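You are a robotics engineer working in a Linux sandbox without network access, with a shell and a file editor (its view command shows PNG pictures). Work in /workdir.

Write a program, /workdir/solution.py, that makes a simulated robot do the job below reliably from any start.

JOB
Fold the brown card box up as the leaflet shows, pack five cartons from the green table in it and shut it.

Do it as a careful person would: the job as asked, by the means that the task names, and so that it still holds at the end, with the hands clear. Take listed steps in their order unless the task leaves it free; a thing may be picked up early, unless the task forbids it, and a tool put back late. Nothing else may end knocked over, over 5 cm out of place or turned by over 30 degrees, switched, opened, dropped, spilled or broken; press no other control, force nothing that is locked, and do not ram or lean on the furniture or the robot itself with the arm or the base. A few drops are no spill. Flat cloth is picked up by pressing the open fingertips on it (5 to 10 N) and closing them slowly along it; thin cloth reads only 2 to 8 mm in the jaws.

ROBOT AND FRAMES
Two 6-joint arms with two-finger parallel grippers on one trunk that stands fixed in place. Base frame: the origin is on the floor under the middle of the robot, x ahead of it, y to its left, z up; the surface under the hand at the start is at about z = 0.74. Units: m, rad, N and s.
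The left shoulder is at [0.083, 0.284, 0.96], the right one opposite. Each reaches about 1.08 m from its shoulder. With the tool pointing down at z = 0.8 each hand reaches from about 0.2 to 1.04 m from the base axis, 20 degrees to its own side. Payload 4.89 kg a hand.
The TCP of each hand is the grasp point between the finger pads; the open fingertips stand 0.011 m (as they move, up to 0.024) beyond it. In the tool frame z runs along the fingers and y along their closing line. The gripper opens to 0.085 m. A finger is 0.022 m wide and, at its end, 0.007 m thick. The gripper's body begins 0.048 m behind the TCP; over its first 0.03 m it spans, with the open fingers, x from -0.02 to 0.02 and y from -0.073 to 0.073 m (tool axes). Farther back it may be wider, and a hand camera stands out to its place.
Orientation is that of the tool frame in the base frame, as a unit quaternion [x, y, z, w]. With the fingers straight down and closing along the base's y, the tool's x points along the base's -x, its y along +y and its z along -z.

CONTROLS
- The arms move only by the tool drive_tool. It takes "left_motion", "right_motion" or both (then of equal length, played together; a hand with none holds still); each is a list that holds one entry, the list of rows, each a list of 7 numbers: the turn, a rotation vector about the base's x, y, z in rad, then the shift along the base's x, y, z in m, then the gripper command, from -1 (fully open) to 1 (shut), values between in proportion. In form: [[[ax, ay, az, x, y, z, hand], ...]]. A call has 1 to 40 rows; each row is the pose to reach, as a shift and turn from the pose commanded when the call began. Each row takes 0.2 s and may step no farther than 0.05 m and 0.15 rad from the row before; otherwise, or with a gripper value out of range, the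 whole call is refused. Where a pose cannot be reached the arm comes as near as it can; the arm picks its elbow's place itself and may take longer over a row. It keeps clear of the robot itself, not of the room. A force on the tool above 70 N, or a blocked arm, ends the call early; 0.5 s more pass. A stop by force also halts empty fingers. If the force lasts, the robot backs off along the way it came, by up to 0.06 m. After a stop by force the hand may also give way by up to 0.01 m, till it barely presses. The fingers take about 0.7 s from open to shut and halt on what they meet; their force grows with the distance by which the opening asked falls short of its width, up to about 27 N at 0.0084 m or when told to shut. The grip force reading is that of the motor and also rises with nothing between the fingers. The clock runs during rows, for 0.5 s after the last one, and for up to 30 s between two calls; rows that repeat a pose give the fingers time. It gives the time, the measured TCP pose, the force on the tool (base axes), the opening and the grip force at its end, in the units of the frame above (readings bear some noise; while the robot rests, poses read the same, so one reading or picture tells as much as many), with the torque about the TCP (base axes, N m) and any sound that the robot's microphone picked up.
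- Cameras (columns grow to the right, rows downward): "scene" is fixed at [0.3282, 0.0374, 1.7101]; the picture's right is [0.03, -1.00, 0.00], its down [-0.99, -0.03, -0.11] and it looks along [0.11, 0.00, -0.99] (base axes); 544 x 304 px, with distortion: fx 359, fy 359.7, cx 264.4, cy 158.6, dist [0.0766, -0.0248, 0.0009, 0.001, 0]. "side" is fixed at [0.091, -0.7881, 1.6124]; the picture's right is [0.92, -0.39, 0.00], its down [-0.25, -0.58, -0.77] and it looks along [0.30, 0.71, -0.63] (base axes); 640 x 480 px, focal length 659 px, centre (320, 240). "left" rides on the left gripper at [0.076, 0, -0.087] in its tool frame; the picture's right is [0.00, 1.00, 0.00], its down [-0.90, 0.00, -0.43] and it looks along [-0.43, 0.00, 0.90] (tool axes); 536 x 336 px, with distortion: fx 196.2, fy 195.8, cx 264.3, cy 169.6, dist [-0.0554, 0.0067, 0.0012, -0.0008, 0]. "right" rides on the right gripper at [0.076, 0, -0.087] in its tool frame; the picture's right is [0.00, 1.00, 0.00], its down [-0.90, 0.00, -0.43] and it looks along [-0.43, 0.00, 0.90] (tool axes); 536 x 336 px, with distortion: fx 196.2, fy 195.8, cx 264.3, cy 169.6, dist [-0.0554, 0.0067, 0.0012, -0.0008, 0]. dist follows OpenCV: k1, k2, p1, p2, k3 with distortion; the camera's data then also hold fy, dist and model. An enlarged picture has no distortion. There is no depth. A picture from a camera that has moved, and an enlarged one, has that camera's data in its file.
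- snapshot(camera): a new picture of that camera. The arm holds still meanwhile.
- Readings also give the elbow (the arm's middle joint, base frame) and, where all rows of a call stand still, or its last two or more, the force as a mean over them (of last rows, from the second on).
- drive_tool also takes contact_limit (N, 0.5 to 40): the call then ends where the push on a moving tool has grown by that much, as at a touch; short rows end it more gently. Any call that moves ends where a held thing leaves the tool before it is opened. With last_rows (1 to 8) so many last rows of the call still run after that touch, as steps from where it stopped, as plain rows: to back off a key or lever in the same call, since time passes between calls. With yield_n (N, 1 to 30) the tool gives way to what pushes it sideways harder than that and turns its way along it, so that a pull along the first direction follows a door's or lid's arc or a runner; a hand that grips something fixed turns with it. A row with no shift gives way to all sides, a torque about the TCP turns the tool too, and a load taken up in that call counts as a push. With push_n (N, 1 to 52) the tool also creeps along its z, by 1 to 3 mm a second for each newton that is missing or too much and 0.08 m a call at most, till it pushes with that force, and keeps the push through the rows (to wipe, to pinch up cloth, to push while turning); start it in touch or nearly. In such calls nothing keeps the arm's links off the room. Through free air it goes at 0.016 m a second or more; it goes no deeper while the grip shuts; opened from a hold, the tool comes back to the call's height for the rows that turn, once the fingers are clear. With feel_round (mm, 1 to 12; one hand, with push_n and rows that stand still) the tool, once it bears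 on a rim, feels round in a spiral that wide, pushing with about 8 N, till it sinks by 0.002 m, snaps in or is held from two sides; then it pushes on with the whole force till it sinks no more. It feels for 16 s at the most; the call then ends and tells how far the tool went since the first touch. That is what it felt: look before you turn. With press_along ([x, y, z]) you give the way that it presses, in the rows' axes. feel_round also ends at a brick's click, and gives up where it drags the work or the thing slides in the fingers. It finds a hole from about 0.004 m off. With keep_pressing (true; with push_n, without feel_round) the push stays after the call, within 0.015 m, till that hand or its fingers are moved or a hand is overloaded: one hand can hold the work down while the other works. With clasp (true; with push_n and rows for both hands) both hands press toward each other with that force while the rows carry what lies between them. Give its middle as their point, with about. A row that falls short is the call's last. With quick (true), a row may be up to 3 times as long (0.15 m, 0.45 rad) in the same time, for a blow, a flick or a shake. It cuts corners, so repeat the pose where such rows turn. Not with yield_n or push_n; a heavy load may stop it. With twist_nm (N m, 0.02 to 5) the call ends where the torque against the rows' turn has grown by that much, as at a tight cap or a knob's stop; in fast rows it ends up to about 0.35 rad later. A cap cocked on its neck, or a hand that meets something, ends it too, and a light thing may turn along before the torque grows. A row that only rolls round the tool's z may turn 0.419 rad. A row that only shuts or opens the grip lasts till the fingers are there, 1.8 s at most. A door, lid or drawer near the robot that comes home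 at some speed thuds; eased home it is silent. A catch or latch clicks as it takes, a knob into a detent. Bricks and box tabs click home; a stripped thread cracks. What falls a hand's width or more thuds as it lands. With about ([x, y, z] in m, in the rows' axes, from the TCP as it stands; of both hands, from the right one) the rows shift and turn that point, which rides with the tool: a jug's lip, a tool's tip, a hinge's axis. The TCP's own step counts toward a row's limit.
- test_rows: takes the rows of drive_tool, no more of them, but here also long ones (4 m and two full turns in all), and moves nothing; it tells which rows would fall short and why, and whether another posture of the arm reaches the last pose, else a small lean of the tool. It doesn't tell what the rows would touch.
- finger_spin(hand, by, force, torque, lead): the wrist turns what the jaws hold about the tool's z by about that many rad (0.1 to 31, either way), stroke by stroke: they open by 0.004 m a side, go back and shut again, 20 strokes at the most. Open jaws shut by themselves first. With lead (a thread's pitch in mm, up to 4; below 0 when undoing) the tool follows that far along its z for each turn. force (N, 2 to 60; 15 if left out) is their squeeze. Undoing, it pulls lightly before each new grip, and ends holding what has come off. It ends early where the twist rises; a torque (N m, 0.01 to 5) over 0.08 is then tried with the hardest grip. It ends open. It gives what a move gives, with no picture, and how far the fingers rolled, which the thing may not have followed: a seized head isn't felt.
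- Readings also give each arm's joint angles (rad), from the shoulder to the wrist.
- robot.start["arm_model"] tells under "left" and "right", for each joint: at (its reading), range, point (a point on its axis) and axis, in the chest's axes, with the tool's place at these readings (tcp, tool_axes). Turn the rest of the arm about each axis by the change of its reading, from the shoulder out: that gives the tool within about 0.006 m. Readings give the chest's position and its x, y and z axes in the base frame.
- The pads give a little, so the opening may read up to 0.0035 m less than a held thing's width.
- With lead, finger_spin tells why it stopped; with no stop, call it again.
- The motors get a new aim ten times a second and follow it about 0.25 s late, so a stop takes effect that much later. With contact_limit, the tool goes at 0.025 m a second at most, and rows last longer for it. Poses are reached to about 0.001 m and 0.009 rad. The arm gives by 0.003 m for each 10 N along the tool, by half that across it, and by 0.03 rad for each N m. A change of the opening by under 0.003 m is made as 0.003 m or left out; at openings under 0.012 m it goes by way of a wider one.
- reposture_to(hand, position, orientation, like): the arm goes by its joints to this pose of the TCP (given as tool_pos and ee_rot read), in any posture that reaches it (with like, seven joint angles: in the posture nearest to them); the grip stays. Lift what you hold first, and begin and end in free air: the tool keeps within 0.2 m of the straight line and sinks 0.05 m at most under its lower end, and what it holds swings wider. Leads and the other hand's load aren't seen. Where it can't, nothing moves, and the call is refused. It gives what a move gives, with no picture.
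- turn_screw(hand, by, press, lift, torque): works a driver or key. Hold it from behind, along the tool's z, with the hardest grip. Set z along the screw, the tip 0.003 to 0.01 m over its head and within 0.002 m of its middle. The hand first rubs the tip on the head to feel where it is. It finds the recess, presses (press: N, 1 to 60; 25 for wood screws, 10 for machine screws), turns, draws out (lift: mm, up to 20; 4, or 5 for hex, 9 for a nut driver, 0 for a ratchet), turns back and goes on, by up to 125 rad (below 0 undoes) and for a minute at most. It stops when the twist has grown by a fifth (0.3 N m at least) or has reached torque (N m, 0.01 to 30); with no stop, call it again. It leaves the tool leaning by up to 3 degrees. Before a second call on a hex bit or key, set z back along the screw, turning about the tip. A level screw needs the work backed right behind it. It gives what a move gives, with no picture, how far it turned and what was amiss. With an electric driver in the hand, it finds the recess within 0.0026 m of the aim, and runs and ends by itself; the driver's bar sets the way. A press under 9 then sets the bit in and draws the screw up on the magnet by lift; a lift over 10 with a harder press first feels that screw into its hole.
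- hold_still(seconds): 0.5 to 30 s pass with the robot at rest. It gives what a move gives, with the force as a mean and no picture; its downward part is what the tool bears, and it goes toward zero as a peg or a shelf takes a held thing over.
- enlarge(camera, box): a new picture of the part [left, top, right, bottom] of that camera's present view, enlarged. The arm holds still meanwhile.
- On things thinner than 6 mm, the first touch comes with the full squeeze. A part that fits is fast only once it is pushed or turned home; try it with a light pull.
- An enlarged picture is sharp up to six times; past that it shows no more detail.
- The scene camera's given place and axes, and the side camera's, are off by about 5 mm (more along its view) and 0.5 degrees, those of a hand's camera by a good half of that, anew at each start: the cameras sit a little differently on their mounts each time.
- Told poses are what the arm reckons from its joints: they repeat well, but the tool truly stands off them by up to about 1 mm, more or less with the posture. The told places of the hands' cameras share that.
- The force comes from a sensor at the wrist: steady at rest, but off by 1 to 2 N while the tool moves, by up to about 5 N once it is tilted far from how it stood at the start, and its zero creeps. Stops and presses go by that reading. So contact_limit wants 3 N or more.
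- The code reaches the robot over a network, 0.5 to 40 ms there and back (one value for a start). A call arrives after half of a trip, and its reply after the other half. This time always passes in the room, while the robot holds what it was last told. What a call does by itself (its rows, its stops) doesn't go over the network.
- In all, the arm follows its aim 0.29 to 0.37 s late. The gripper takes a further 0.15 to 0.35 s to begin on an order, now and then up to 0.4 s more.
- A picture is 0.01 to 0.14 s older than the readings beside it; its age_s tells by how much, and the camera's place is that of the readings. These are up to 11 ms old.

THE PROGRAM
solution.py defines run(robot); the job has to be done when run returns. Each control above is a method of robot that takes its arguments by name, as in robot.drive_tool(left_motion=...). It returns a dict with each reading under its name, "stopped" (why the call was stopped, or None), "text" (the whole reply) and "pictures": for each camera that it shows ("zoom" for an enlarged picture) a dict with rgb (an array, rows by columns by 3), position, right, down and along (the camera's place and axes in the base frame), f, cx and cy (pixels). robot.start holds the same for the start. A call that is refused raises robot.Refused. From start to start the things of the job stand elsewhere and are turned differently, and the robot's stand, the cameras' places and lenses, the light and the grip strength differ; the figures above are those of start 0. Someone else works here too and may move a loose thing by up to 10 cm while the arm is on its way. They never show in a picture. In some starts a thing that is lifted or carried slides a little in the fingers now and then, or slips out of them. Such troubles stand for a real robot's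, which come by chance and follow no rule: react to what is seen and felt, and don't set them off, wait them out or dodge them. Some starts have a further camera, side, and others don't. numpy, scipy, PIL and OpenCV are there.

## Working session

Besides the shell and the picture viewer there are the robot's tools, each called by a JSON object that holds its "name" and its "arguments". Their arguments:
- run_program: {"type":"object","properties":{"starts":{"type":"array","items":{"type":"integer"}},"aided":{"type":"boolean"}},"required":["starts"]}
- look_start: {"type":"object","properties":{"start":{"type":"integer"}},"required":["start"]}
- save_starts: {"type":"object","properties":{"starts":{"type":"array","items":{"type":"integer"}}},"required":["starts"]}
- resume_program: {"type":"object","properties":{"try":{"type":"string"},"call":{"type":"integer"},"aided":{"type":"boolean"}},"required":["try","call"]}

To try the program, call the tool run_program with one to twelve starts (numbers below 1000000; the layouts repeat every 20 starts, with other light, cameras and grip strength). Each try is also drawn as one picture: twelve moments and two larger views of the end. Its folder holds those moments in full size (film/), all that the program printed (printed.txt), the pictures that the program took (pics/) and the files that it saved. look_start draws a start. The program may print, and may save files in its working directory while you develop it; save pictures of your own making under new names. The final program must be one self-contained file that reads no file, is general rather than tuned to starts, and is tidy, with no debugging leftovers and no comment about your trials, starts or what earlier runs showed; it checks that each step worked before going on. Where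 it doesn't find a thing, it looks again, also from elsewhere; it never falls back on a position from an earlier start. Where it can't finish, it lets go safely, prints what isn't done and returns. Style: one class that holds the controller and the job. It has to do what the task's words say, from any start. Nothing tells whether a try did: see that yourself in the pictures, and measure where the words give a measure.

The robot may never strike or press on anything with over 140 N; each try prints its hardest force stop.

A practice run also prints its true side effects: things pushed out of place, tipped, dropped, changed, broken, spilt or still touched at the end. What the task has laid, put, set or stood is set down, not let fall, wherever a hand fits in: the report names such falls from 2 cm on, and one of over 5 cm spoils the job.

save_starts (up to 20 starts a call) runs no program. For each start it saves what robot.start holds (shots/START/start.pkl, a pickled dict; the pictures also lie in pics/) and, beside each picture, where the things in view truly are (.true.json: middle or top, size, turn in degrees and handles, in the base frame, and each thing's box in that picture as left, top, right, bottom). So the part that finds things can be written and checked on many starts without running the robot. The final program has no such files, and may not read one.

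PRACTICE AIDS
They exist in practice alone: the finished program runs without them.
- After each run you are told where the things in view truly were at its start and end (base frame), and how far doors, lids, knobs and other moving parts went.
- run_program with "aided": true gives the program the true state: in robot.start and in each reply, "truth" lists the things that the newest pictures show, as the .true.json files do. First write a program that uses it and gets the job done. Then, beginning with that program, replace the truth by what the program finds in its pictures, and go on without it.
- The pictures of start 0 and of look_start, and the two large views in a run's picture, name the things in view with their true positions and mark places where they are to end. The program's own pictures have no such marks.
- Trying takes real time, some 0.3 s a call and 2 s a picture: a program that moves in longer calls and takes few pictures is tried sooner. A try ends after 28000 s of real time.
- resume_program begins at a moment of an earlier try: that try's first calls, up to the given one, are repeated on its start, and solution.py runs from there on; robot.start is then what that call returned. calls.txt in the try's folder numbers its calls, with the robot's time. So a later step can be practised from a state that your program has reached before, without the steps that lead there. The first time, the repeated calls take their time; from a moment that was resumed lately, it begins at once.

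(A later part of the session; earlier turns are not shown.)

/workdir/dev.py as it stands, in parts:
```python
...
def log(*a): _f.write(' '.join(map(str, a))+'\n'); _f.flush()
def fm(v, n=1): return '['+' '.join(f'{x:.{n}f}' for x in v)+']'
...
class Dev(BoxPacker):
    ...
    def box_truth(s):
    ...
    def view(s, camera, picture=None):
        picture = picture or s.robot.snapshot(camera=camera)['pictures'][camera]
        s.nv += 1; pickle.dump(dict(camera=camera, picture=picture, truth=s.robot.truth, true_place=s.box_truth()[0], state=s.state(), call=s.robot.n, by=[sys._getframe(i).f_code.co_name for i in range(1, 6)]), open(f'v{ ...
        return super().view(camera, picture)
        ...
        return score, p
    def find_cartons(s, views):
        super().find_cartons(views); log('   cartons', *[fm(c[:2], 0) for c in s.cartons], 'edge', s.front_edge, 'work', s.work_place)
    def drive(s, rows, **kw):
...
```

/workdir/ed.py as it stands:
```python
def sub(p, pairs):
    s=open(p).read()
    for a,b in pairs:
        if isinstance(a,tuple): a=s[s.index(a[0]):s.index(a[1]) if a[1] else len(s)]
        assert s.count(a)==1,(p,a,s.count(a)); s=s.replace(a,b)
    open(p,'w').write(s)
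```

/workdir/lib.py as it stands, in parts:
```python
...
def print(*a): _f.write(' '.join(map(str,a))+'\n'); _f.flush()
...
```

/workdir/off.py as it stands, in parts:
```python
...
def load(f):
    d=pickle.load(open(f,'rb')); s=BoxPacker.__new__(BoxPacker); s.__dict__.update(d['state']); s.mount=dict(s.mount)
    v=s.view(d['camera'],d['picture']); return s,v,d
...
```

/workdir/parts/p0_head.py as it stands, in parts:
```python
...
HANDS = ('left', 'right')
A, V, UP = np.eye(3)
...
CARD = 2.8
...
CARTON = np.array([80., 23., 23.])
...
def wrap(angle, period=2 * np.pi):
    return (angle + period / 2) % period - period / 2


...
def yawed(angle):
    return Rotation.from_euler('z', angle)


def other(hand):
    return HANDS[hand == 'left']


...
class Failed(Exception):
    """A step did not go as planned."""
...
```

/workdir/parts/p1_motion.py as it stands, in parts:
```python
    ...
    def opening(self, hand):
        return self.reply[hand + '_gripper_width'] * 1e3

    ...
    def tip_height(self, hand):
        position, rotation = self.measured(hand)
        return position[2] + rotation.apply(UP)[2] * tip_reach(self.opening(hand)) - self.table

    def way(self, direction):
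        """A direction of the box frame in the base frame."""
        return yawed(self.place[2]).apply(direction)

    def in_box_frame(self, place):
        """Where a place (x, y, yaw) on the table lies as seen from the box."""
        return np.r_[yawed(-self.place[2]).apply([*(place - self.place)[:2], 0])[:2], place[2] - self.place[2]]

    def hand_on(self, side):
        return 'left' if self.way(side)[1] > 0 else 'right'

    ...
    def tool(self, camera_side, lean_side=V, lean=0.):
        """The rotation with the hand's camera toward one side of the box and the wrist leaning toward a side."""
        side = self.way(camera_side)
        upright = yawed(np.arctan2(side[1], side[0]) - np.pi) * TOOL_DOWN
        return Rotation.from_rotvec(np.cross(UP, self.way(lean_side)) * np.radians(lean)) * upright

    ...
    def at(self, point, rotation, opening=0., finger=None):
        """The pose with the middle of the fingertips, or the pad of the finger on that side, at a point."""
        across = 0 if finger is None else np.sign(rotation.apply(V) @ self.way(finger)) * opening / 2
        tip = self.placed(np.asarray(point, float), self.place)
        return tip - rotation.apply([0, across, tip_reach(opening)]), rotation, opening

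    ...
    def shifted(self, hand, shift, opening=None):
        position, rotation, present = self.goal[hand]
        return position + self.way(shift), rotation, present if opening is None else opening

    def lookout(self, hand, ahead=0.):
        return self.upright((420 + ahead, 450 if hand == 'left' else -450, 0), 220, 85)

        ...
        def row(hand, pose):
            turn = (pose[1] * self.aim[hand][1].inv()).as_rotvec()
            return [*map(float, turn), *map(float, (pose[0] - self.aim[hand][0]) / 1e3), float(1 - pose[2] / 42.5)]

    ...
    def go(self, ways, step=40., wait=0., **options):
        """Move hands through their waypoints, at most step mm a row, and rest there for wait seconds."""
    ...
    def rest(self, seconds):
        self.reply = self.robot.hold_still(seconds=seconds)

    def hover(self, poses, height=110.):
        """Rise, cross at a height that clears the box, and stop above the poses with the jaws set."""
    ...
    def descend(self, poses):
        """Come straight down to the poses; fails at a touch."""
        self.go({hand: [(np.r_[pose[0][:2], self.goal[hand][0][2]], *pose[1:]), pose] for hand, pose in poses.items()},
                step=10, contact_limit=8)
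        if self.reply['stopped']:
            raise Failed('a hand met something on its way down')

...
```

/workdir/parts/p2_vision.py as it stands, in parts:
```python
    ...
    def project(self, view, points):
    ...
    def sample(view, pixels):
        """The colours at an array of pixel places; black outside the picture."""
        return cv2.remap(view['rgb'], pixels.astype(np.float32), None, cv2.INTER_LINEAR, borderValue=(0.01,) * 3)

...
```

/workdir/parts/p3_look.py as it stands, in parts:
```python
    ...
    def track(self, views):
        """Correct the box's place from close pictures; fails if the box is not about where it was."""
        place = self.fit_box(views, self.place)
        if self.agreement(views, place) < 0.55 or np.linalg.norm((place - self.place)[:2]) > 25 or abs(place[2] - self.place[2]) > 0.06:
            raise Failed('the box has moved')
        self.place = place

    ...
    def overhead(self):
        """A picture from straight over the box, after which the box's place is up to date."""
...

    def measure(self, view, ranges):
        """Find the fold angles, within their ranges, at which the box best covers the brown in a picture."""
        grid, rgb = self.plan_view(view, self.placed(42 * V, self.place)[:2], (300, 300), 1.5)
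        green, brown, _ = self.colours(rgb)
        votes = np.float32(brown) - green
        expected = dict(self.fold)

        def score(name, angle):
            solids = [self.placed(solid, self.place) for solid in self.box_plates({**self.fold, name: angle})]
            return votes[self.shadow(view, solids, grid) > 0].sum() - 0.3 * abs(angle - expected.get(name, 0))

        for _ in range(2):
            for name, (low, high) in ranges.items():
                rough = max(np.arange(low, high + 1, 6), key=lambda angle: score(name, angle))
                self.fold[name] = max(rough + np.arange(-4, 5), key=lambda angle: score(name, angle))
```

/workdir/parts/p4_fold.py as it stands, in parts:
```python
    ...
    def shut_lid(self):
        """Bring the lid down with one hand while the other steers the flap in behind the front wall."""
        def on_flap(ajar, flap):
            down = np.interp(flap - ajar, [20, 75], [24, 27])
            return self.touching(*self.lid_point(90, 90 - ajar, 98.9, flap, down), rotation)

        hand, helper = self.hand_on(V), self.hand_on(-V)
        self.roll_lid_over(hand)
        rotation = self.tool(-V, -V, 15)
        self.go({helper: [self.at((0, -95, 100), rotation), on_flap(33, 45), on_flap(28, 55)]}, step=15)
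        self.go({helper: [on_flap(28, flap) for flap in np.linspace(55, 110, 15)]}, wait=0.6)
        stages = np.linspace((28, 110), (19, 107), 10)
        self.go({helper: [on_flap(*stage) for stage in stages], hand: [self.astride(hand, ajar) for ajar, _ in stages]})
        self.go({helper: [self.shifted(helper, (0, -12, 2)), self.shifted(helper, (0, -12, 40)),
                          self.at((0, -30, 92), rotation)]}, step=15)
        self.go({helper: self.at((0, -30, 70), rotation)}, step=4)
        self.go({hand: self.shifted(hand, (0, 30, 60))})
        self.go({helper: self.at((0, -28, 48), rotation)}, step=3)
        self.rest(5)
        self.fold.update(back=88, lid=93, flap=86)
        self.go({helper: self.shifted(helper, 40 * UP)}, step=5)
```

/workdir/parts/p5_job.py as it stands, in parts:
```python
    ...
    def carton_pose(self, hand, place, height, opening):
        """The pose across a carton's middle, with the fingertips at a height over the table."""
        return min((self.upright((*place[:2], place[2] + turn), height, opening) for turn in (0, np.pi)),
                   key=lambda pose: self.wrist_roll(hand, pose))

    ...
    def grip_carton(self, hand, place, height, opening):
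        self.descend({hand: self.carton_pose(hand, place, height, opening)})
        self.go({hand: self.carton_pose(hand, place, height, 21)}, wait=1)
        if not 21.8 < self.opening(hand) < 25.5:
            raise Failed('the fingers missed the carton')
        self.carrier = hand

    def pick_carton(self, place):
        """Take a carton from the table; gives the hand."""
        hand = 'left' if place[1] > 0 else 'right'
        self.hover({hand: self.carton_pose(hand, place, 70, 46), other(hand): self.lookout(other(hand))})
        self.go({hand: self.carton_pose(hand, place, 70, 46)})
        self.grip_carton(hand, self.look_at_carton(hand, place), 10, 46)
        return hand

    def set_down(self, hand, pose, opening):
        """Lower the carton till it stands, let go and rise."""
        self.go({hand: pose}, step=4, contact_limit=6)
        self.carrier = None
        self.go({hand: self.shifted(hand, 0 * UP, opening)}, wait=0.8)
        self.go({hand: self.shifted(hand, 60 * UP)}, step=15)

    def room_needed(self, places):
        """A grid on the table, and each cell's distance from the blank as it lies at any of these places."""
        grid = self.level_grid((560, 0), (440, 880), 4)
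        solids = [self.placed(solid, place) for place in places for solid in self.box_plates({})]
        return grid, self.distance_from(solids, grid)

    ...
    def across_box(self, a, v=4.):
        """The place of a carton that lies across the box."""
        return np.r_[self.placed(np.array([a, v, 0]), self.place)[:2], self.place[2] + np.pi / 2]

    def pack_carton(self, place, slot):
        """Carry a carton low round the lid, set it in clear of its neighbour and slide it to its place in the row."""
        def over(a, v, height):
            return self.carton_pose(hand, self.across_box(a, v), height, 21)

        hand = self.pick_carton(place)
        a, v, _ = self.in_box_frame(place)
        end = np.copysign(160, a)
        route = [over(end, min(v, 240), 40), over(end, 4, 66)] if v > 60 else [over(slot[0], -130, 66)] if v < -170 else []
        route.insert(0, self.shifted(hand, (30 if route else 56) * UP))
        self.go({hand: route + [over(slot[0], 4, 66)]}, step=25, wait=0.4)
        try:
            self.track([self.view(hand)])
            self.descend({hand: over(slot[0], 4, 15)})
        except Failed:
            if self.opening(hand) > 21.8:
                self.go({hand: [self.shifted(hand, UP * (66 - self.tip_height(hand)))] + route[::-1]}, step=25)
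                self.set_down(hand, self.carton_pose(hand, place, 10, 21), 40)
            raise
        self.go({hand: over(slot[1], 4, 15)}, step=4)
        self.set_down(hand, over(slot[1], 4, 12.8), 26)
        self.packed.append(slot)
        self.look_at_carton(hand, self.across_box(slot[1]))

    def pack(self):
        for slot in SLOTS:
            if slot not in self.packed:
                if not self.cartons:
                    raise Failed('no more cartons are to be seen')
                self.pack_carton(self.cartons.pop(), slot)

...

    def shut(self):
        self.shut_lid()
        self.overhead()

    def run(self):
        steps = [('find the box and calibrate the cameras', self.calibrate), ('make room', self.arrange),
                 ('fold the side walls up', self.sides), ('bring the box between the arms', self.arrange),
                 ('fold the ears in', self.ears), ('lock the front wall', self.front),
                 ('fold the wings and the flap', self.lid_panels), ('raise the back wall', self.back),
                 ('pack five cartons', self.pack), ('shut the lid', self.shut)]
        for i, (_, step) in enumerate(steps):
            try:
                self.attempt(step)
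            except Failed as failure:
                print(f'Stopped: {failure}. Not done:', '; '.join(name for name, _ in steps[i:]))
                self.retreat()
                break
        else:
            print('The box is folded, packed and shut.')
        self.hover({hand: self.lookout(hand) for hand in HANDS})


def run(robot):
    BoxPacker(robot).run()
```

View /workdir/m1.png

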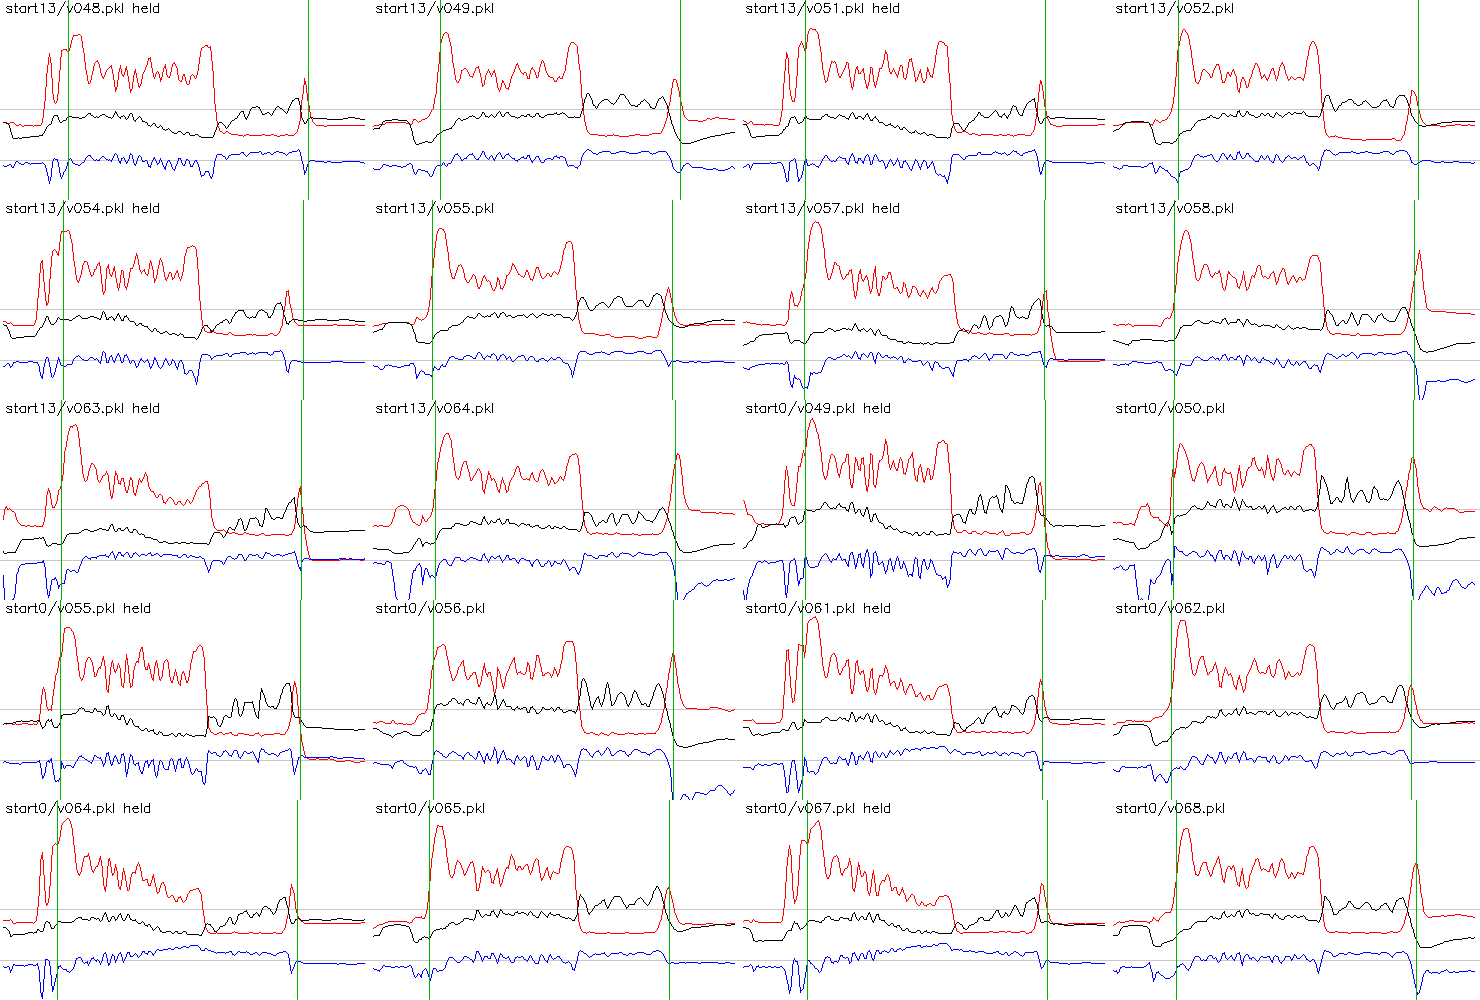

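```bash
cd /workdir && python3 - <<'E'
from ed import sub
sub('parts/p5_job.py', [
(('    def set_down(', '    def room_needed('), '''    def set_down(self, hand, pose, opening, slide=0.):
        """Lower the carton till it stands, slide it along the box, let go and rise."""
        self.go({hand: pose}, step=4, contact_limit=6)
        self.carrier = None
        if slide:
            self.go({hand: self.shifted(hand, slide * A + 0.7 * UP)}, step=4)
        self.go({hand: self.shifted(hand, 0 * UP, opening)}, wait=0.8)
        self.go({hand: self.shifted(hand, 60 * UP)}, step=15)

'''),
(('    def pack_carton(', '    def pack(self'), '''    def carton_shift(self, hand):
        """How far toward the lid the carton in the box lies from the hand over it, as its far end shows."""
        view, (position, rotation, _) = self.view(hand), self.goal[hand]
        along, across = np.meshgrid(np.arange(-40, 56, 0.5), np.arange(-7, 8), indexing='ij')
        away = -rotation.apply(A)
        points = along[..., None] * away + across[..., None] * rotation.apply(V)
        rgb = self.sample(view, self.project(view, points + [*position[:2], self.table + CARD + CARTON[2]])).mean(1)
        red = along[np.log(rgb[:, 0] * rgb[:, 2] / rgb[:, 1] ** 2) > 0.64, 0]
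        if len(red) < 40:
            raise Failed('the carton is not in its place in the box')
        return (red[-1] - 40.5) * (away @ self.way(V)) if red[-1] > 25 else 0.

    def pack_carton(self, place, slot):
        """Carry a carton low round the lid, set it in clear of its neighbour and slide it to its place in the row."""
        def over(a, v, height):
            return self.carton_pose(hand, self.across_box(a, v), height, 21)

        hand = self.pick_carton(place)
        a, v, _ = self.in_box_frame(place)
        end = np.copysign(160, a)
        route = [over(end, min(v, 240), 40), over(end, 4, 66)] if v > 60 else [over(slot[0], -130, 66)] if v < -170 else []
        route.insert(0, self.shifted(hand, (30 if route else 56) * UP))
        self.go({hand: route + [over(slot[0], 4, 66)]}, step=25, wait=0.4)
        try:
            self.track([self.view(hand)])
            self.descend({hand: over(slot[0], 4, 24)})
        except Failed:
            if self.opening(hand) > 21.8:
                self.go({hand: [self.shifted(hand, UP * (66 - self.tip_height(hand)))] + route[::-1]}, step=25)
                self.set_down(hand, self.carton_pose(hand, place, 10, 21), 40)
            raise
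        self.set_down(hand, over(slot[0], 4, 12.8), 26, slot[1] - slot[0])
        shift = self.carton_shift(hand)
        self.packed.append(slot)
        if abs(shift) > 3:
            self.grip_carton(hand, self.across_box(slot[1], 4 + shift), 13, 27)
            self.set_down(hand, over(slot[1], 4, 13.5), 26)

'''),
(('    def shut(self', '    def run(self'), '''    def shut(self):
        if self.lid_ajar() > 20:
            self.shut_lid()
        else:
            self.press_lid()
        self.measure(self.from_behind(), {'lid': (20, 92)})
        if self.lid_ajar() > 6:
            raise Failed('the lid does not stay shut')

    def lid_ajar(self):
        return 180 - self.fold['back'] - self.fold['lid']

'''),
])
sub('parts/p4_fold.py', [
('''        self.go({helper: self.at((0, -28, 48), rotation)}, step=3)
        self.rest(5)
        self.fold.update(back=88, lid=93, flap=86)
        self.go({helper: self.shifted(helper, 40 * UP)}, step=5)
''','''        self.press_lid()

    def press_lid(self):
        hand, rotation = self.hand_on(-V), self.tool(-V, -V, 15)
        self.go({hand: [self.at((0, -30, self.tip_height(hand)), rotation), self.at((0, -30, 70), rotation)]}, step=15)
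        self.go({hand: self.at((0, -28, 48), rotation)}, step=3)
        self.rest(5)
        self.fold.update(back=88, lid=92, flap=86)
        self.go({hand: self.shifted(hand, 40 * UP)}, step=5)
''')])
sub('parts/p3_look.py', [
('    def measure(self', '''    def from_behind(self):
        """A slanting picture over the lid, which shows how high its front edge stands."""
        self.overhead()
        hand = self.hand_on(V)
        self.hover({other(hand): self.lookout(other(hand))})
        self.hover({hand: self.at((0, 85, 120), self.tool(V, V, 30), 85)}, 120)
        return self.view(hand)

    def measure(self''')])
sub('dev.py', [('''    def find_cartons(s, views):
        super().find_cartons(views); log(''', '''    def true_cartons(s):
        T = s.box_truth()[0]; T = s.place if T is None else T
        return ' '.join(fm([*yawed(-T[2]).apply([*(np.array(t['centre'][:2])*1e3-T[:2]), 0])[:2], t['centre'][2]*1e3-740, wrap(t['yaw']-np.degrees(T[2]), 180), t.get('tilt') or 0], 0) for t in s.robot.truth or [] if t['name'] == 'carton')
    def carton_shift(s, hand):
        x = super().carton_shift(hand); log(f'   shift v{s.nv} {x:.1f}', s.true_cartons()); return x
    def survey(s, ahead=0.):
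        s.hover({hand: s.lookout(hand, ahead) for hand in HANDS}); views = []
        for camera in s.mount:
            views.append(s.view(camera))
            if camera == 'scene': log('   true cartons', s.true_cartons(), 'box', fm(s.box_truth()[0] if s.box_truth()[0] is not None else [0]))
        return views
    def find_cartons(s, views):
        super().find_cartons(views); log('''), ('tries=3', 'tries=4')])
E
cat > ot5.py <<'E'
exec(open('off.py').read())
for r in ('037_start13','037_start0'):
    for f in sorted(glob.glob(f'runs/{r}/v*.pkl')):
        s,v,d=load(f)
        if d['by'][:2]==['look_at_carton','pack_carton']:
            s.view=lambda h:v; pos=s.goal[d['camera']][0]
            T=[t for t in d['truth'] if t['name']=='carton']; t=min(T,key=lambda t:np.linalg.norm(np.array(t['centre'][:2])*1e3-pos[:2]))
            print(f, round(s.carton_shift(d['camera']),1), round((np.array(t['centre'])*1e3-pos)@s.way(V),1))
E
python3 ot5.py; ./mk2.sh dev.py
```

```text
runs/037_start13/v049.pkl 1.5 2.5
runs/037_start13/v052.pkl 1.0 1.8
runs/037_start13/v055.pkl -0.5 -0.2
runs/037_start13/v058.pkl -1.5 -0.5
runs/037_start13/v064.pkl -1.0 -0.7
runs/037_start0/v050.pkl 0.5 -0.2
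runs/037_start0/v056.pkl 0.5 -0.1
runs/037_start0/v062.pkl 0.5 -0.4
runs/037_start0/v065.pkl -0.5 -1.3
runs/037_start0/v068.pkl 1.5 1.1
```

{"name": "run_program", "arguments": {"starts": [26,27,35,28,36,23], "aided": true}}

```text
start 26: the program ran to its end; ended at 862 s after 339 calls; force stops 0; side effects: none; picture: runs/038_start26/film.png
truly, at the start (base frame, m): brown card box middle [0.402, 0.107, 0.741], turned 132.0 degrees; carton middle [0.451, -0.236, 0.751], turned -34.0 degrees; brown card box inside top [0.401, 0.106, 0.743], turned 132.0 degrees; carton middle [0.305, 0.331, 0.751], turned 21.0 degrees; carton middle [0.44, -0.106, 0.751], turned 1.0 degrees; carton middle [0.522, 0.389, 0.751], turned -18.0 degrees; carton middle [0.552, 0.314, 0.751], turned 19.0 degrees; brown card box left front ear middle [0.541, 0.072, 0.741], turned to -0.0 degrees (shut 90.0, open 0.0); brown card box left side middle [0.482, 0.018, 0.741], turned to 0.0 degrees (shut 90.0, open 0.0); brown card box left back ear middle [0.425, -0.033, 0.741], turned to 0.0 degrees (shut 90.0, open 0.0); box leaflet middle [0.779, 0.191, 0.873], turned -83.0 degrees; brown card box front wall middle [0.46, 0.159, 0.741], turned to -0.0 degrees (shut 90.0, open 0.0); brown card box wall top middle [0.479, 0.176, 0.741], turned to -0.0 degrees (shut 90.0, open 0.0); brown card box left lid wing middle [0.361, -0.075, 0.741], turned to 0.0 degrees (shut 90.0, open 0.0); brown card box inner wall middle [0.498, 0.193, 0.741], turned to -0.0 degrees (shut 90.0, open 0.0); brown card box right front ear middle [0.382, 0.249, 0.741], turned to -0.0 degrees (shut 90.0, open 0.0)
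truly, at the end (base frame, m): brown card box middle [0.455, 0.039, 0.741], turned -180.0 degrees; carton middle [0.455, 0.036, 0.754], turned 91.0 degrees; brown card box inside top [0.455, 0.037, 0.743], turned -180.0 degrees; carton middle [0.518, 0.034, 0.754], turned 90.0 degrees; carton middle [0.494, 0.035, 0.754], turned -92.0 degrees; carton middle [0.522, 0.389, 0.751], turned -18.0 degrees; carton middle [0.305, 0.331, 0.751], turned 21.0 degrees; brown card box lid flap middle [0.456, -0.11, 0.862], turned to 63.6 degrees (shut 90.0, open 0.0); brown card box lid middle [0.456, -0.082, 0.809], turned to 0.9 degrees (shut 90.0, open 0.0); brown card box wall top middle [0.455, 0.091, 0.787], turned to 87.0 degrees (shut 90.0, open 0.0); brown card box right lid wing middle [0.366, -0.073, 0.822], turned to 97.1 degrees (shut 90.0, open 0.0); brown card box front wall middle [0.455, 0.094, 0.764], turned to 89.4 degrees (shut 90.0, open 0.0); brown card box inner wall middle [0.455, 0.087, 0.765], turned to 92.1 degrees (shut 90.0, open 0.0); brown card box left lid wing middle [0.546, -0.072, 0.822], turned to 96.5 degrees (shut 90.0, open 0.0); brown card box left front ear middle [0.523, 0.091, 0.764], turned to 89.6 degrees (shut 90.0, open 0.0)
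truly, parts that move: brown card box left front ear turns from 90 (shut) to 0 (open) degrees: -0 at the start, -41.1 to 133.5 on the way, 89.6 at the end; brown card box left side turns from 90 (shut) to 0 (open) degrees: 0 at the start, 0 to 149.7 on the way, 90 at the end; brown card box left back ear turns from 90 (shut) to 0 (open) degrees: 0 at the start, -41 to 149.7 on the way, 88.4 at the end; brown card box front wall turns from 90 (shut) to 0 (open) degrees: -0 at the start, -0.1 to 90.6 on the way, 89.4 at the end; brown card box wall top turns from 90 (shut) to 0 (open) degrees: -0 at the start, -0 to 98.6 on the way, 87 at the end; brown card box left lid wing turns from 90 (shut) to 0 (open) degrees: 0 at the start, 0 to 162.1 on the way, 96.5 at the end; brown card box inner wall turns from 90 (shut) to 0 (open) degrees: -0 at the start, -0 to 108.3 on the way, 92.1 at the end; brown card box right front ear turns from 90 (shut) to 0 (open) degrees: -0 at the start, -43.1 to 133.2 on the way, 89.6 at the end
Stopped: a pose is out of reach. Not done: pack five cartons; shut the lid

start 27: the program ran to its end; ended at 976 s after 408 calls; force stops 0; side effects: none; picture: runs/038_start27/film.png
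truly, at the start (base frame, m): brown card box middle [0.44, -0.005, 0.741], turned -73.0 degrees; carton middle [0.547, -0.316, 0.751], turned -30.0 degrees; brown card box inside top [0.442, -0.005, 0.743], turned -73.0 degrees; carton middle [0.503, -0.174, 0.751], turned 10.0 degrees; carton middle [0.522, 0.318, 0.751], turned -35.0 degrees; carton middle [0.585, 0.201, 0.751], turned -29.0 degrees; carton middle [0.404, 0.208, 0.751], turned -35.0 degrees; box leaflet middle [0.763, -0.119, 0.873], turned -101.0 degrees; brown card box left lid wing middle [0.555, 0.142, 0.741], turned to 0.0 degrees (shut 90.0, open 0.0); brown card box right back ear middle [0.548, -0.097, 0.741], turned to 0.0 degrees (shut 90.0, open 0.0); brown card box right side middle [0.474, -0.119, 0.741], turned to 0.0 degrees (shut 90.0, open 0.0); brown card box left back ear middle [0.48, 0.131, 0.741], turned to 0.0 degrees (shut 90.0, open 0.0); brown card box right lid wing middle [0.617, -0.065, 0.741], turned to 0.0 degrees (shut 90.0, open 0.0); brown card box right front ear middle [0.398, -0.142, 0.741], turned to -0.0 degrees (shut 90.0, open 0.0); brown card box lid flap middle [0.648, 0.057, 0.741], turned to -0.0 degrees (shut 90.0, open 0.0); brown card box lid middle [0.583, 0.037, 0.741], turned to -0.0 degrees (shut 90.0, open 0.0)
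truly, at the end (base frame, m): brown card box middle [0.434, -0.041, 0.741], turned 0.0 degrees; carton middle [0.498, -0.037, 0.754], turned -89.0 degrees; brown card box inside top [0.434, -0.04, 0.743], turned 0.0 degrees; carton middle [0.371, -0.037, 0.754], turned -90.0 degrees; carton middle [0.419, -0.038, 0.754], turned 92.0 degrees; carton middle [0.396, -0.04, 0.754], turned -88.0 degrees; carton middle [0.458, -0.038, 0.754], turned 90.0 degrees; brown card box wall top middle [0.434, -0.093, 0.787], turned to 86.9 degrees (shut 90.0, open 0.0); brown card box front wall middle [0.434, -0.096, 0.764], turned to 89.3 degrees (shut 90.0, open 0.0); brown card box inner wall middle [0.434, -0.089, 0.765], turned to 92.1 degrees (shut 90.0, open 0.0); brown card box left front ear middle [0.366, -0.093, 0.764], turned to 89.6 degrees (shut 90.0, open 0.0); brown card box right front ear middle [0.502, -0.093, 0.764], turned to 89.6 degrees (shut 90.0, open 0.0); brown card box lid middle [0.434, 0.027, 0.825], turned to 54.5 degrees (shut 90.0, open 0.0); brown card box lid flap middle [0.434, 0.008, 0.889], turned to -0.2 degrees (shut 90.0, open 0.0)
truly, parts that move: brown card box left lid wing turns from 90 (shut) to 0 (open) degrees: 0 at the start, 0 to 162.3 on the way, 93.3 at the end; brown card box right back ear turns from 90 (shut) to 0 (open) degrees: 0 at the start, -34.5 to 149 on the way, 87.8 at the end; brown card box right side turns from 90 (shut) to 0 (open) degrees: 0 at the start, 0 to 148.1 on the way, 90.4 at the end; brown card box left back ear turns from 90 (shut) to 0 (open) degrees: 0 at the start, -46.9 to 150.4 on the way, 88.3 at the end; brown card box right lid wing turns from 90 (shut) to 0 (open) degrees: 0 at the start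, 0 to 163.4 on the way, 94.1 at the end; brown card box right front ear turns from 90 (shut) to 0 (open) degrees: -0 at the start, -34.6 to 134.2 on the way, 89.6 at the end; brown card box lid flap turns from 90 (shut) to 0 (open) degrees: -0 at the start, -25.7 to 109.6 on the way, -0.2 at the end; brown card box lid turns from 90 (shut) to 0 (open) degrees: -0 at the start, -0 to 92.7 on the way, 54.5 at the end
Stopped: the box has moved. Not done: shut the lid

start 35: the program ran to its end; ended at 181 s after 81 calls; force stops 0; side effects: none; picture: runs/038_start35/film.png
truly, at the start (base frame, m): brown card box middle [0.347, -0.018, 0.741], turned -103.0 degrees; carton middle [0.562, -0.184, 0.751], turned 26.0 degrees; brown card box inside top [0.348, -0.018, 0.743], turned -103.0 degrees; carton middle [0.336, 0.182, 0.751], turned 3.0 degrees; carton middle [0.43, -0.313, 0.751], turned -38.0 degrees; carton middle [0.624, 0.223, 0.751], turned -19.0 degrees; carton middle [0.495, 0.156, 0.751], turned 13.0 degrees; box leaflet middle [0.768, -0.129, 0.873], turned -94.0 degrees; brown card box right lid wing middle [0.471, -0.157, 0.741], turned to 0.0 degrees (shut 90.0, open 0.0); brown card box left lid wing middle [0.518, 0.054, 0.741], turned to 0.0 degrees (shut 90.0, open 0.0); brown card box left back ear middle [0.447, 0.081, 0.741], turned to 0.0 degrees (shut 90.0, open 0.0); brown card box lid flap middle [0.558, -0.065, 0.741], turned to -0.0 degrees (shut 90.0, open 0.0); brown card box right back ear middle [0.395, -0.151, 0.741], turned to 0.0 degrees (shut 90.0, open 0.0); brown card box left side middle [0.373, 0.098, 0.741], turned to 0.0 degrees (shut 90.0, open 0.0); brown card box lid middle [0.492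, -0.051, 0.741], turned to -0.0 degrees (shut 90.0, open 0.0)
truly, at the end (base frame, m): brown card box middle [0.347, -0.018, 0.741], turned -103.0 degrees; carton middle [0.562, -0.184, 0.751], turned 26.0 degrees; brown card box inside top [0.348, -0.018, 0.743], turned -103.0 degrees; carton middle [0.336, 0.182, 0.751], turned 3.0 degrees; carton middle [0.43, -0.313, 0.751], turned -38.0 degrees; carton middle [0.624, 0.223, 0.751], turned -19.0 degrees; carton middle [0.495, 0.156, 0.751], turned 13.0 degrees; brown card box right lid wing middle [0.471, -0.157, 0.741], turned to 0.0 degrees (shut 90.0, open 0.0); brown card box right back ear middle [0.395, -0.151, 0.741], turned to 0.0 degrees (shut 90.0, open 0.0); brown card box right side middle [0.321, -0.134, 0.741], turned to 0.0 degrees (shut 90.0, open 0.0); brown card box left side middle [0.373, 0.098, 0.741], turned to 0.0 degrees (shut 90.0, open 0.0); brown card box left front ear middle [0.295, 0.116, 0.741], turned to -0.0 degrees (shut 90.0, open 0.0); brown card box left back ear middle [0.447, 0.081, 0.741], turned to 0.0 degrees (shut 90.0, open 0.0); brown card box right front ear middle [0.243, -0.117, 0.741], turned to -0.0 degrees (shut 90.0, open 0.0)
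truly, parts that move: brown card box right lid wing turns from 90 (shut) to 0 (open) degrees: 0 at the start, 0 to 0 on the way, 0 at the end; brown card box left lid wing turns from 90 (shut) to 0 (open) degrees: 0 at the start, 0 to 0 on the way, 0 at the end; brown card box left back ear turns from 90 (shut) to 0 (open) degrees: 0 at the start, 0 to 0 on the way, 0 at the end; brown card box lid flap turns from 90 (shut) to 0 (open) degrees: -0 at the start, -0 to -0 on the way, -0 at the end; brown card box right back ear turns from 90 (shut) to 0 (open) degrees: 0 at the start, 0 to 0 on the way, 0 at the end; brown card box left side turns from 90 (shut) to 0 (open) degrees: 0 at the start, 0 to 0 on the way, 0 at the end; brown card box lid turns from 90 (shut) to 0 (open) degrees: -0 at the start, -0 to -0 on the way, -0 at the end; brown card box right side turns from 90 (shut) to 0 (open) degrees: 0 at the start, 0 to 0 on the way, 0 at the end
Stopped: the views of the blank disagree. Not done: find the box and calibrate the cameras; make room; fold the side walls up; bring the box between the arms; fold the ears in; lock the front wall; fold the wings and the flap; raise the back wall; pack five cartons; shut the lid

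start 28: the program ran to its end; ended at 946 s after 364 calls; force stops 0; side effects: none; picture: runs/038_start28/film.png
truly, at the start (base frame, m): brown card box middle [0.507, 0.01, 0.741], turned 148.0 degrees; carton middle [0.633, -0.23, 0.751], turned 19.0 degrees; brown card box inside top [0.506, 0.008, 0.743], turned 148.0 degrees; carton middle [0.61, -0.388, 0.751], turned 32.0 degrees; carton middle [0.458, 0.203, 0.751], turned 20.0 degrees; carton middle [0.506, 0.27, 0.751], turned 3.0 degrees; carton middle [0.643, 0.176, 0.751], turned 35.0 degrees; brown card box left lid wing middle [0.52, -0.176, 0.741], turned to 0.0 degrees (shut 90.0, open 0.0); brown card box left back ear middle [0.568, -0.118, 0.741], turned to 0.0 degrees (shut 90.0, open 0.0); brown card box right front ear middle [0.448, 0.14, 0.741], turned to -0.0 degrees (shut 90.0, open 0.0); brown card box inner wall middle [0.575, 0.119, 0.741], turned to -0.0 degrees (shut 90.0, open 0.0); brown card box wall top middle [0.561, 0.097, 0.741], turned to -0.0 degrees (shut 90.0, open 0.0); brown card box lid middle [0.429, -0.117, 0.741], turned to -0.0 degrees (shut 90.0, open 0.0); brown card box lid flap middle [0.393, -0.175, 0.741], turned to 0.0 degrees (shut 90.0, open 0.0); brown card box front wall middle [0.548, 0.075, 0.741], turned to -0.0 degrees (shut 90.0, open 0.0); brown card box left side middle [0.609, -0.053, 0.741], turned to 0.0 degrees (shut 90.0, open 0.0)
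truly, at the end (base frame, m): brown card box middle [0.492, 0.04, 0.741], turned -180.0 degrees; carton middle [0.556, 0.035, 0.754], turned 90.0 degrees; brown card box inside top [0.492, 0.038, 0.743], turned -180.0 degrees; carton middle [0.469, 0.036, 0.754], turned -90.0 degrees; carton middle [0.532, 0.036, 0.754], turned -92.0 degrees; carton middle [0.507, 0.035, 0.754], turned -94.0 degrees; carton middle [0.431, 0.036, 0.754], turned 90.0 degrees; brown card box wall top middle [0.492, 0.091, 0.787], turned to 87.1 degrees (shut 90.0, open 0.0); brown card box right front ear middle [0.424, 0.091, 0.764], turned to 89.6 degrees (shut 90.0, open 0.0); brown card box front wall middle [0.492, 0.095, 0.764], turned to 89.3 degrees (shut 90.0, open 0.0); brown card box inner wall middle [0.492, 0.088, 0.765], turned to 92.0 degrees (shut 90.0, open 0.0); brown card box lid flap middle [0.492, 0.083, 0.765], turned to 85.1 degrees (shut 90.0, open 0.0); brown card box left front ear middle [0.56, 0.091, 0.764], turned to 89.6 degrees (shut 90.0, open 0.0)
truly, parts that move: brown card box left lid wing turns from 90 (shut) to 0 (open) degrees: 0 at the start, 0 to 160.9 on the way, 94.4 at the end; brown card box left back ear turns from 90 (shut) to 0 (open) degrees: 0 at the start, -27.9 to 149.9 on the way, 89.4 at the end; brown card box right front ear turns from 90 (shut) to 0 (open) degrees: -0 at the start, -41 to 134.6 on the way, 89.6 at the end; brown card box inner wall turns from 90 (shut) to 0 (open) degrees: -0 at the start, -0 to 108.2 on the way, 92 at the end; brown card box wall top turns from 90 (shut) to 0 (open) degrees: -0 at the start, -0 to 98.7 on the way, 87.1 at the end; brown card box lid turns from 90 (shut) to 0 (open) degrees: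 -0 at the start, -0 to 94.5 on the way, 94.5 at the end; brown card box lid flap turns from 90 (shut) to 0 (open) degrees: 0 at the start, 0 to 112.6 on the way, 85.1 at the end; brown card box front wall turns from 90 (shut) to 0 (open) degrees: -0 at the start, -0.1 to 90.7 on the way, 89.3 at the end
The box is folded, packed and shut.

start 36: the program ran to its end; ended at 1028 s after 411 calls; force stops 0; side effects: none; picture: runs/038_start36/film.png
truly, at the start (base frame, m): brown card box middle [0.567, 0.055, 0.741], turned -27.0 degrees; carton middle [0.63, 0.413, 0.751], turned -25.0 degrees; brown card box inside top [0.568, 0.057, 0.743], turned -27.0 degrees; carton middle [0.502, -0.203, 0.751], turned 31.0 degrees; carton middle [0.621, 0.338, 0.751], turned -16.0 degrees; carton middle [0.387, 0.256, 0.751], turned 10.0 degrees; carton middle [0.716, -0.099, 0.751], turned -6.0 degrees; brown card box lid flap middle [0.665, 0.249, 0.741], turned to 0.0 degrees (shut 90.0, open 0.0); box leaflet middle [0.876, 0.188, 0.873], turned -86.0 degrees; brown card box lid middle [0.635, 0.188, 0.741], turned to -0.0 degrees (shut 90.0, open 0.0); brown card box left lid wing middle [0.539, 0.239, 0.741], turned to 0.0 degrees (shut 90.0, open 0.0); brown card box inner wall middle [0.509, -0.06, 0.741], turned to -0.0 degrees (shut 90.0, open 0.0); brown card box wall top middle [0.521, -0.037, 0.741], turned to -0.0 degrees (shut 90.0, open 0.0); brown card box right lid wing middle [0.732, 0.142, 0.741], turned to 0.0 degrees (shut 90.0, open 0.0); brown card box right front ear middle [0.638, -0.07, 0.741], turned to -0.0 degrees (shut 90.0, open 0.0); brown card box front wall middle [0.532, -0.014, 0.741], turned to -0.0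 degrees (shut 90.0, open 0.0)
truly, at the end (base frame, m): brown card box middle [0.491, -0.049, 0.741], turned 3.0 degrees; carton middle [0.515, -0.041, 0.754], turned -87.0 degrees; brown card box inside top [0.49, -0.047, 0.743], turned 3.0 degrees; carton middle [0.554, -0.039, 0.754], turned -86.0 degrees; carton middle [0.452, -0.047, 0.754], turned 91.0 degrees; carton middle [0.428, -0.048, 0.754], turned 93.0 degrees; carton middle [0.476, -0.042, 0.754], turned -90.0 degrees; brown card box wall top middle [0.494, -0.1, 0.787], turned to 87.4 degrees (shut 90.0, open 0.0); brown card box left front ear middle [0.426, -0.104, 0.764], turned to 89.6 degrees (shut 90.0, open 0.0); brown card box lid flap middle [0.485, 0.056, 0.886], turned to 13.2 degrees (shut 90.0, open 0.0); brown card box front wall middle [0.494, -0.103, 0.764], turned to 89.3 degrees (shut 90.0, open 0.0); brown card box inner wall middle [0.493, -0.096, 0.765], turned to 91.7 degrees (shut 90.0, open 0.0); brown card box right front ear middle [0.561, -0.096, 0.764], turned to 89.6 degrees (shut 90.0, open 0.0); brown card box lid middle [0.485, 0.049, 0.819], turned to 41.4 degrees (shut 90.0, open 0.0); brown card box left side middle [0.394, -0.054, 0.764], turned to 90.5 degrees (shut 90.0, open 0.0); brown card box left lid wing middle [0.396, 0.029, 0.824], turned to 95.7 degrees (shut 90.0, open 0.0)
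truly, parts that move: brown card box lid flap turns from 90 (shut) to 0 (open) degrees: 0 at the start, -10.9 to 110.1 on the way, 13.2 at the end; brown card box lid turns from 90 (shut) to 0 (open) degrees: -0 at the start, -0 to 91.8 on the way, 41.4 at the end; brown card box left lid wing turns from 90 (shut) to 0 (open) degrees: 0 at the start, 0 to 162.2 on the way, 95.7 at the end; brown card box inner wall turns from 90 (shut) to 0 (open) degrees: -0 at the start, -0 to 107.7 on the way, 91.7 at the end; brown card box wall top turns from 90 (shut) to 0 (open) degrees: -0 at the start, -0 to 98.7 on the way, 87.4 at the end; brown card box right lid wing turns from 90 (shut) to 0 (open) degrees: 0 at the start, 0 to 162.7 on the way, 96 at the end; brown card box right front ear turns from 90 (shut) to 0 (open) degrees: -0 at the start, -27.9 to 133.8 on the way, 89.6 at the end; brown card box front wall turns from 90 (shut) to 0 (open) degrees: -0 at the start, -0.1 to 90.8 on the way, 89.3 at the end
Stopped: the box is not to be seen. Not done: shut the lid

start 23: the program ran to its end; ended at 1024 s after 413 calls; force stops 0; side effects: none; picture: runs/038_start23/film.png
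truly, at the start (base frame, m): brown card box middle [0.561, -0.043, 0.741], turned 123.0 degrees; carton middle [0.771, -0.182, 0.751], turned -30.0 degrees; brown card box inside top [0.56, -0.044, 0.743], turned 123.0 degrees; carton middle [0.527, 0.287, 0.751], turned -32.0 degrees; carton middle [0.727, -0.243, 0.751], turned 1.0 degrees; carton middle [0.731, 0.142, 0.751], turned 10.0 degrees; carton middle [0.733, 0.291, 0.751], turned -20.0 degrees; brown card box right front ear middle [0.563, 0.1, 0.741], turned to -0.0 degrees (shut 90.0, open 0.0); brown card box inner wall middle [0.669, 0.027, 0.741], turned to 0.0 degrees (shut 90.0, open 0.0); brown card box wall top middle [0.647, 0.013, 0.741], turned to -0.0 degrees (shut 90.0, open 0.0); brown card box left back ear middle [0.562, -0.184, 0.741], turned to 0.0 degrees (shut 90.0, open 0.0); brown card box left side middle [0.626, -0.143, 0.741], turned to 0.0 degrees (shut 90.0, open 0.0); brown card box front wall middle [0.626, -0.001, 0.741], turned to -0.0 degrees (shut 90.0, open 0.0); brown card box right side middle [0.496, 0.057, 0.741], turned to 0.0 degrees (shut 90.0, open 0.0); brown card box left lid wing middle [0.493, -0.216, 0.741], turned to 0.0 degrees (shut 90.0, open 0.0); brown card box left front ear middle [0.693, -0.099, 0.741], turned to -0.0 degrees (shut 90.0, open 0.0)
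truly, at the end (base frame, m): brown card box middle [0.527, 0.039, 0.741], turned -180.0 degrees; carton middle [0.543, 0.033, 0.754], turned 92.0 degrees; brown card box inside top [0.527, 0.037, 0.743], turned -180.0 degrees; carton middle [0.566, 0.037, 0.754], turned -87.0 degrees; carton middle [0.591, 0.037, 0.754], turned 91.0 degrees; carton middle [0.505, 0.035, 0.754], turned -90.0 degrees; carton middle [0.465, 0.036, 0.754], turned -89.0 degrees; brown card box right front ear middle [0.459, 0.09, 0.764], turned to 89.6 degrees (shut 90.0, open 0.0); brown card box wall top middle [0.527, 0.09, 0.786], turned to 92.6 degrees (shut 90.0, open 0.0); brown card box front wall middle [0.527, 0.094, 0.764], turned to 89.4 degrees (shut 90.0, open 0.0); brown card box inner wall middle [0.527, 0.087, 0.764], turned to 86.5 degrees (shut 90.0, open 0.0); brown card box left front ear middle [0.595, 0.091, 0.764], turned to 89.6 degrees (shut 90.0, open 0.0)
truly, parts that move: brown card box right front ear turns from 90 (shut) to 0 (open) degrees: -0 at the start, -43.4 to 134.6 on the way, 89.6 at the end; brown card box inner wall turns from 90 (shut) to 0 (open) degrees: 0 at the start, 0 to 108.1 on the way, 86.5 at the end; brown card box wall top turns from 90 (shut) to 0 (open) degrees: -0 at the start, -0 to 98.5 on the way, 92.6 at the end; brown card box left back ear turns from 90 (shut) to 0 (open) degrees: 0 at the start, -42.9 to 149.7 on the way, 88.2 at the end; brown card box left side turns from 90 (shut) to 0 (open) degrees: 0 at the start, 0 to 150.2 on the way, 90 at the end; brown card box front wall turns from 90 (shut) to 0 (open) degrees: -0 at the start, -0 to 90.6 on the way, 89.4 at the end; brown card box right side turns from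 90 (shut) to 0 (open) degrees: 0 at the start, 0 to 150.2 on the way, 90 at the end; brown card box left lid wing turns from 90 (shut) to 0 (open) degrees: 0 at the start, 0 to 161.4 on the way, 89.8 at the end
Stopped: the box has moved. Not done: shut the lid
```

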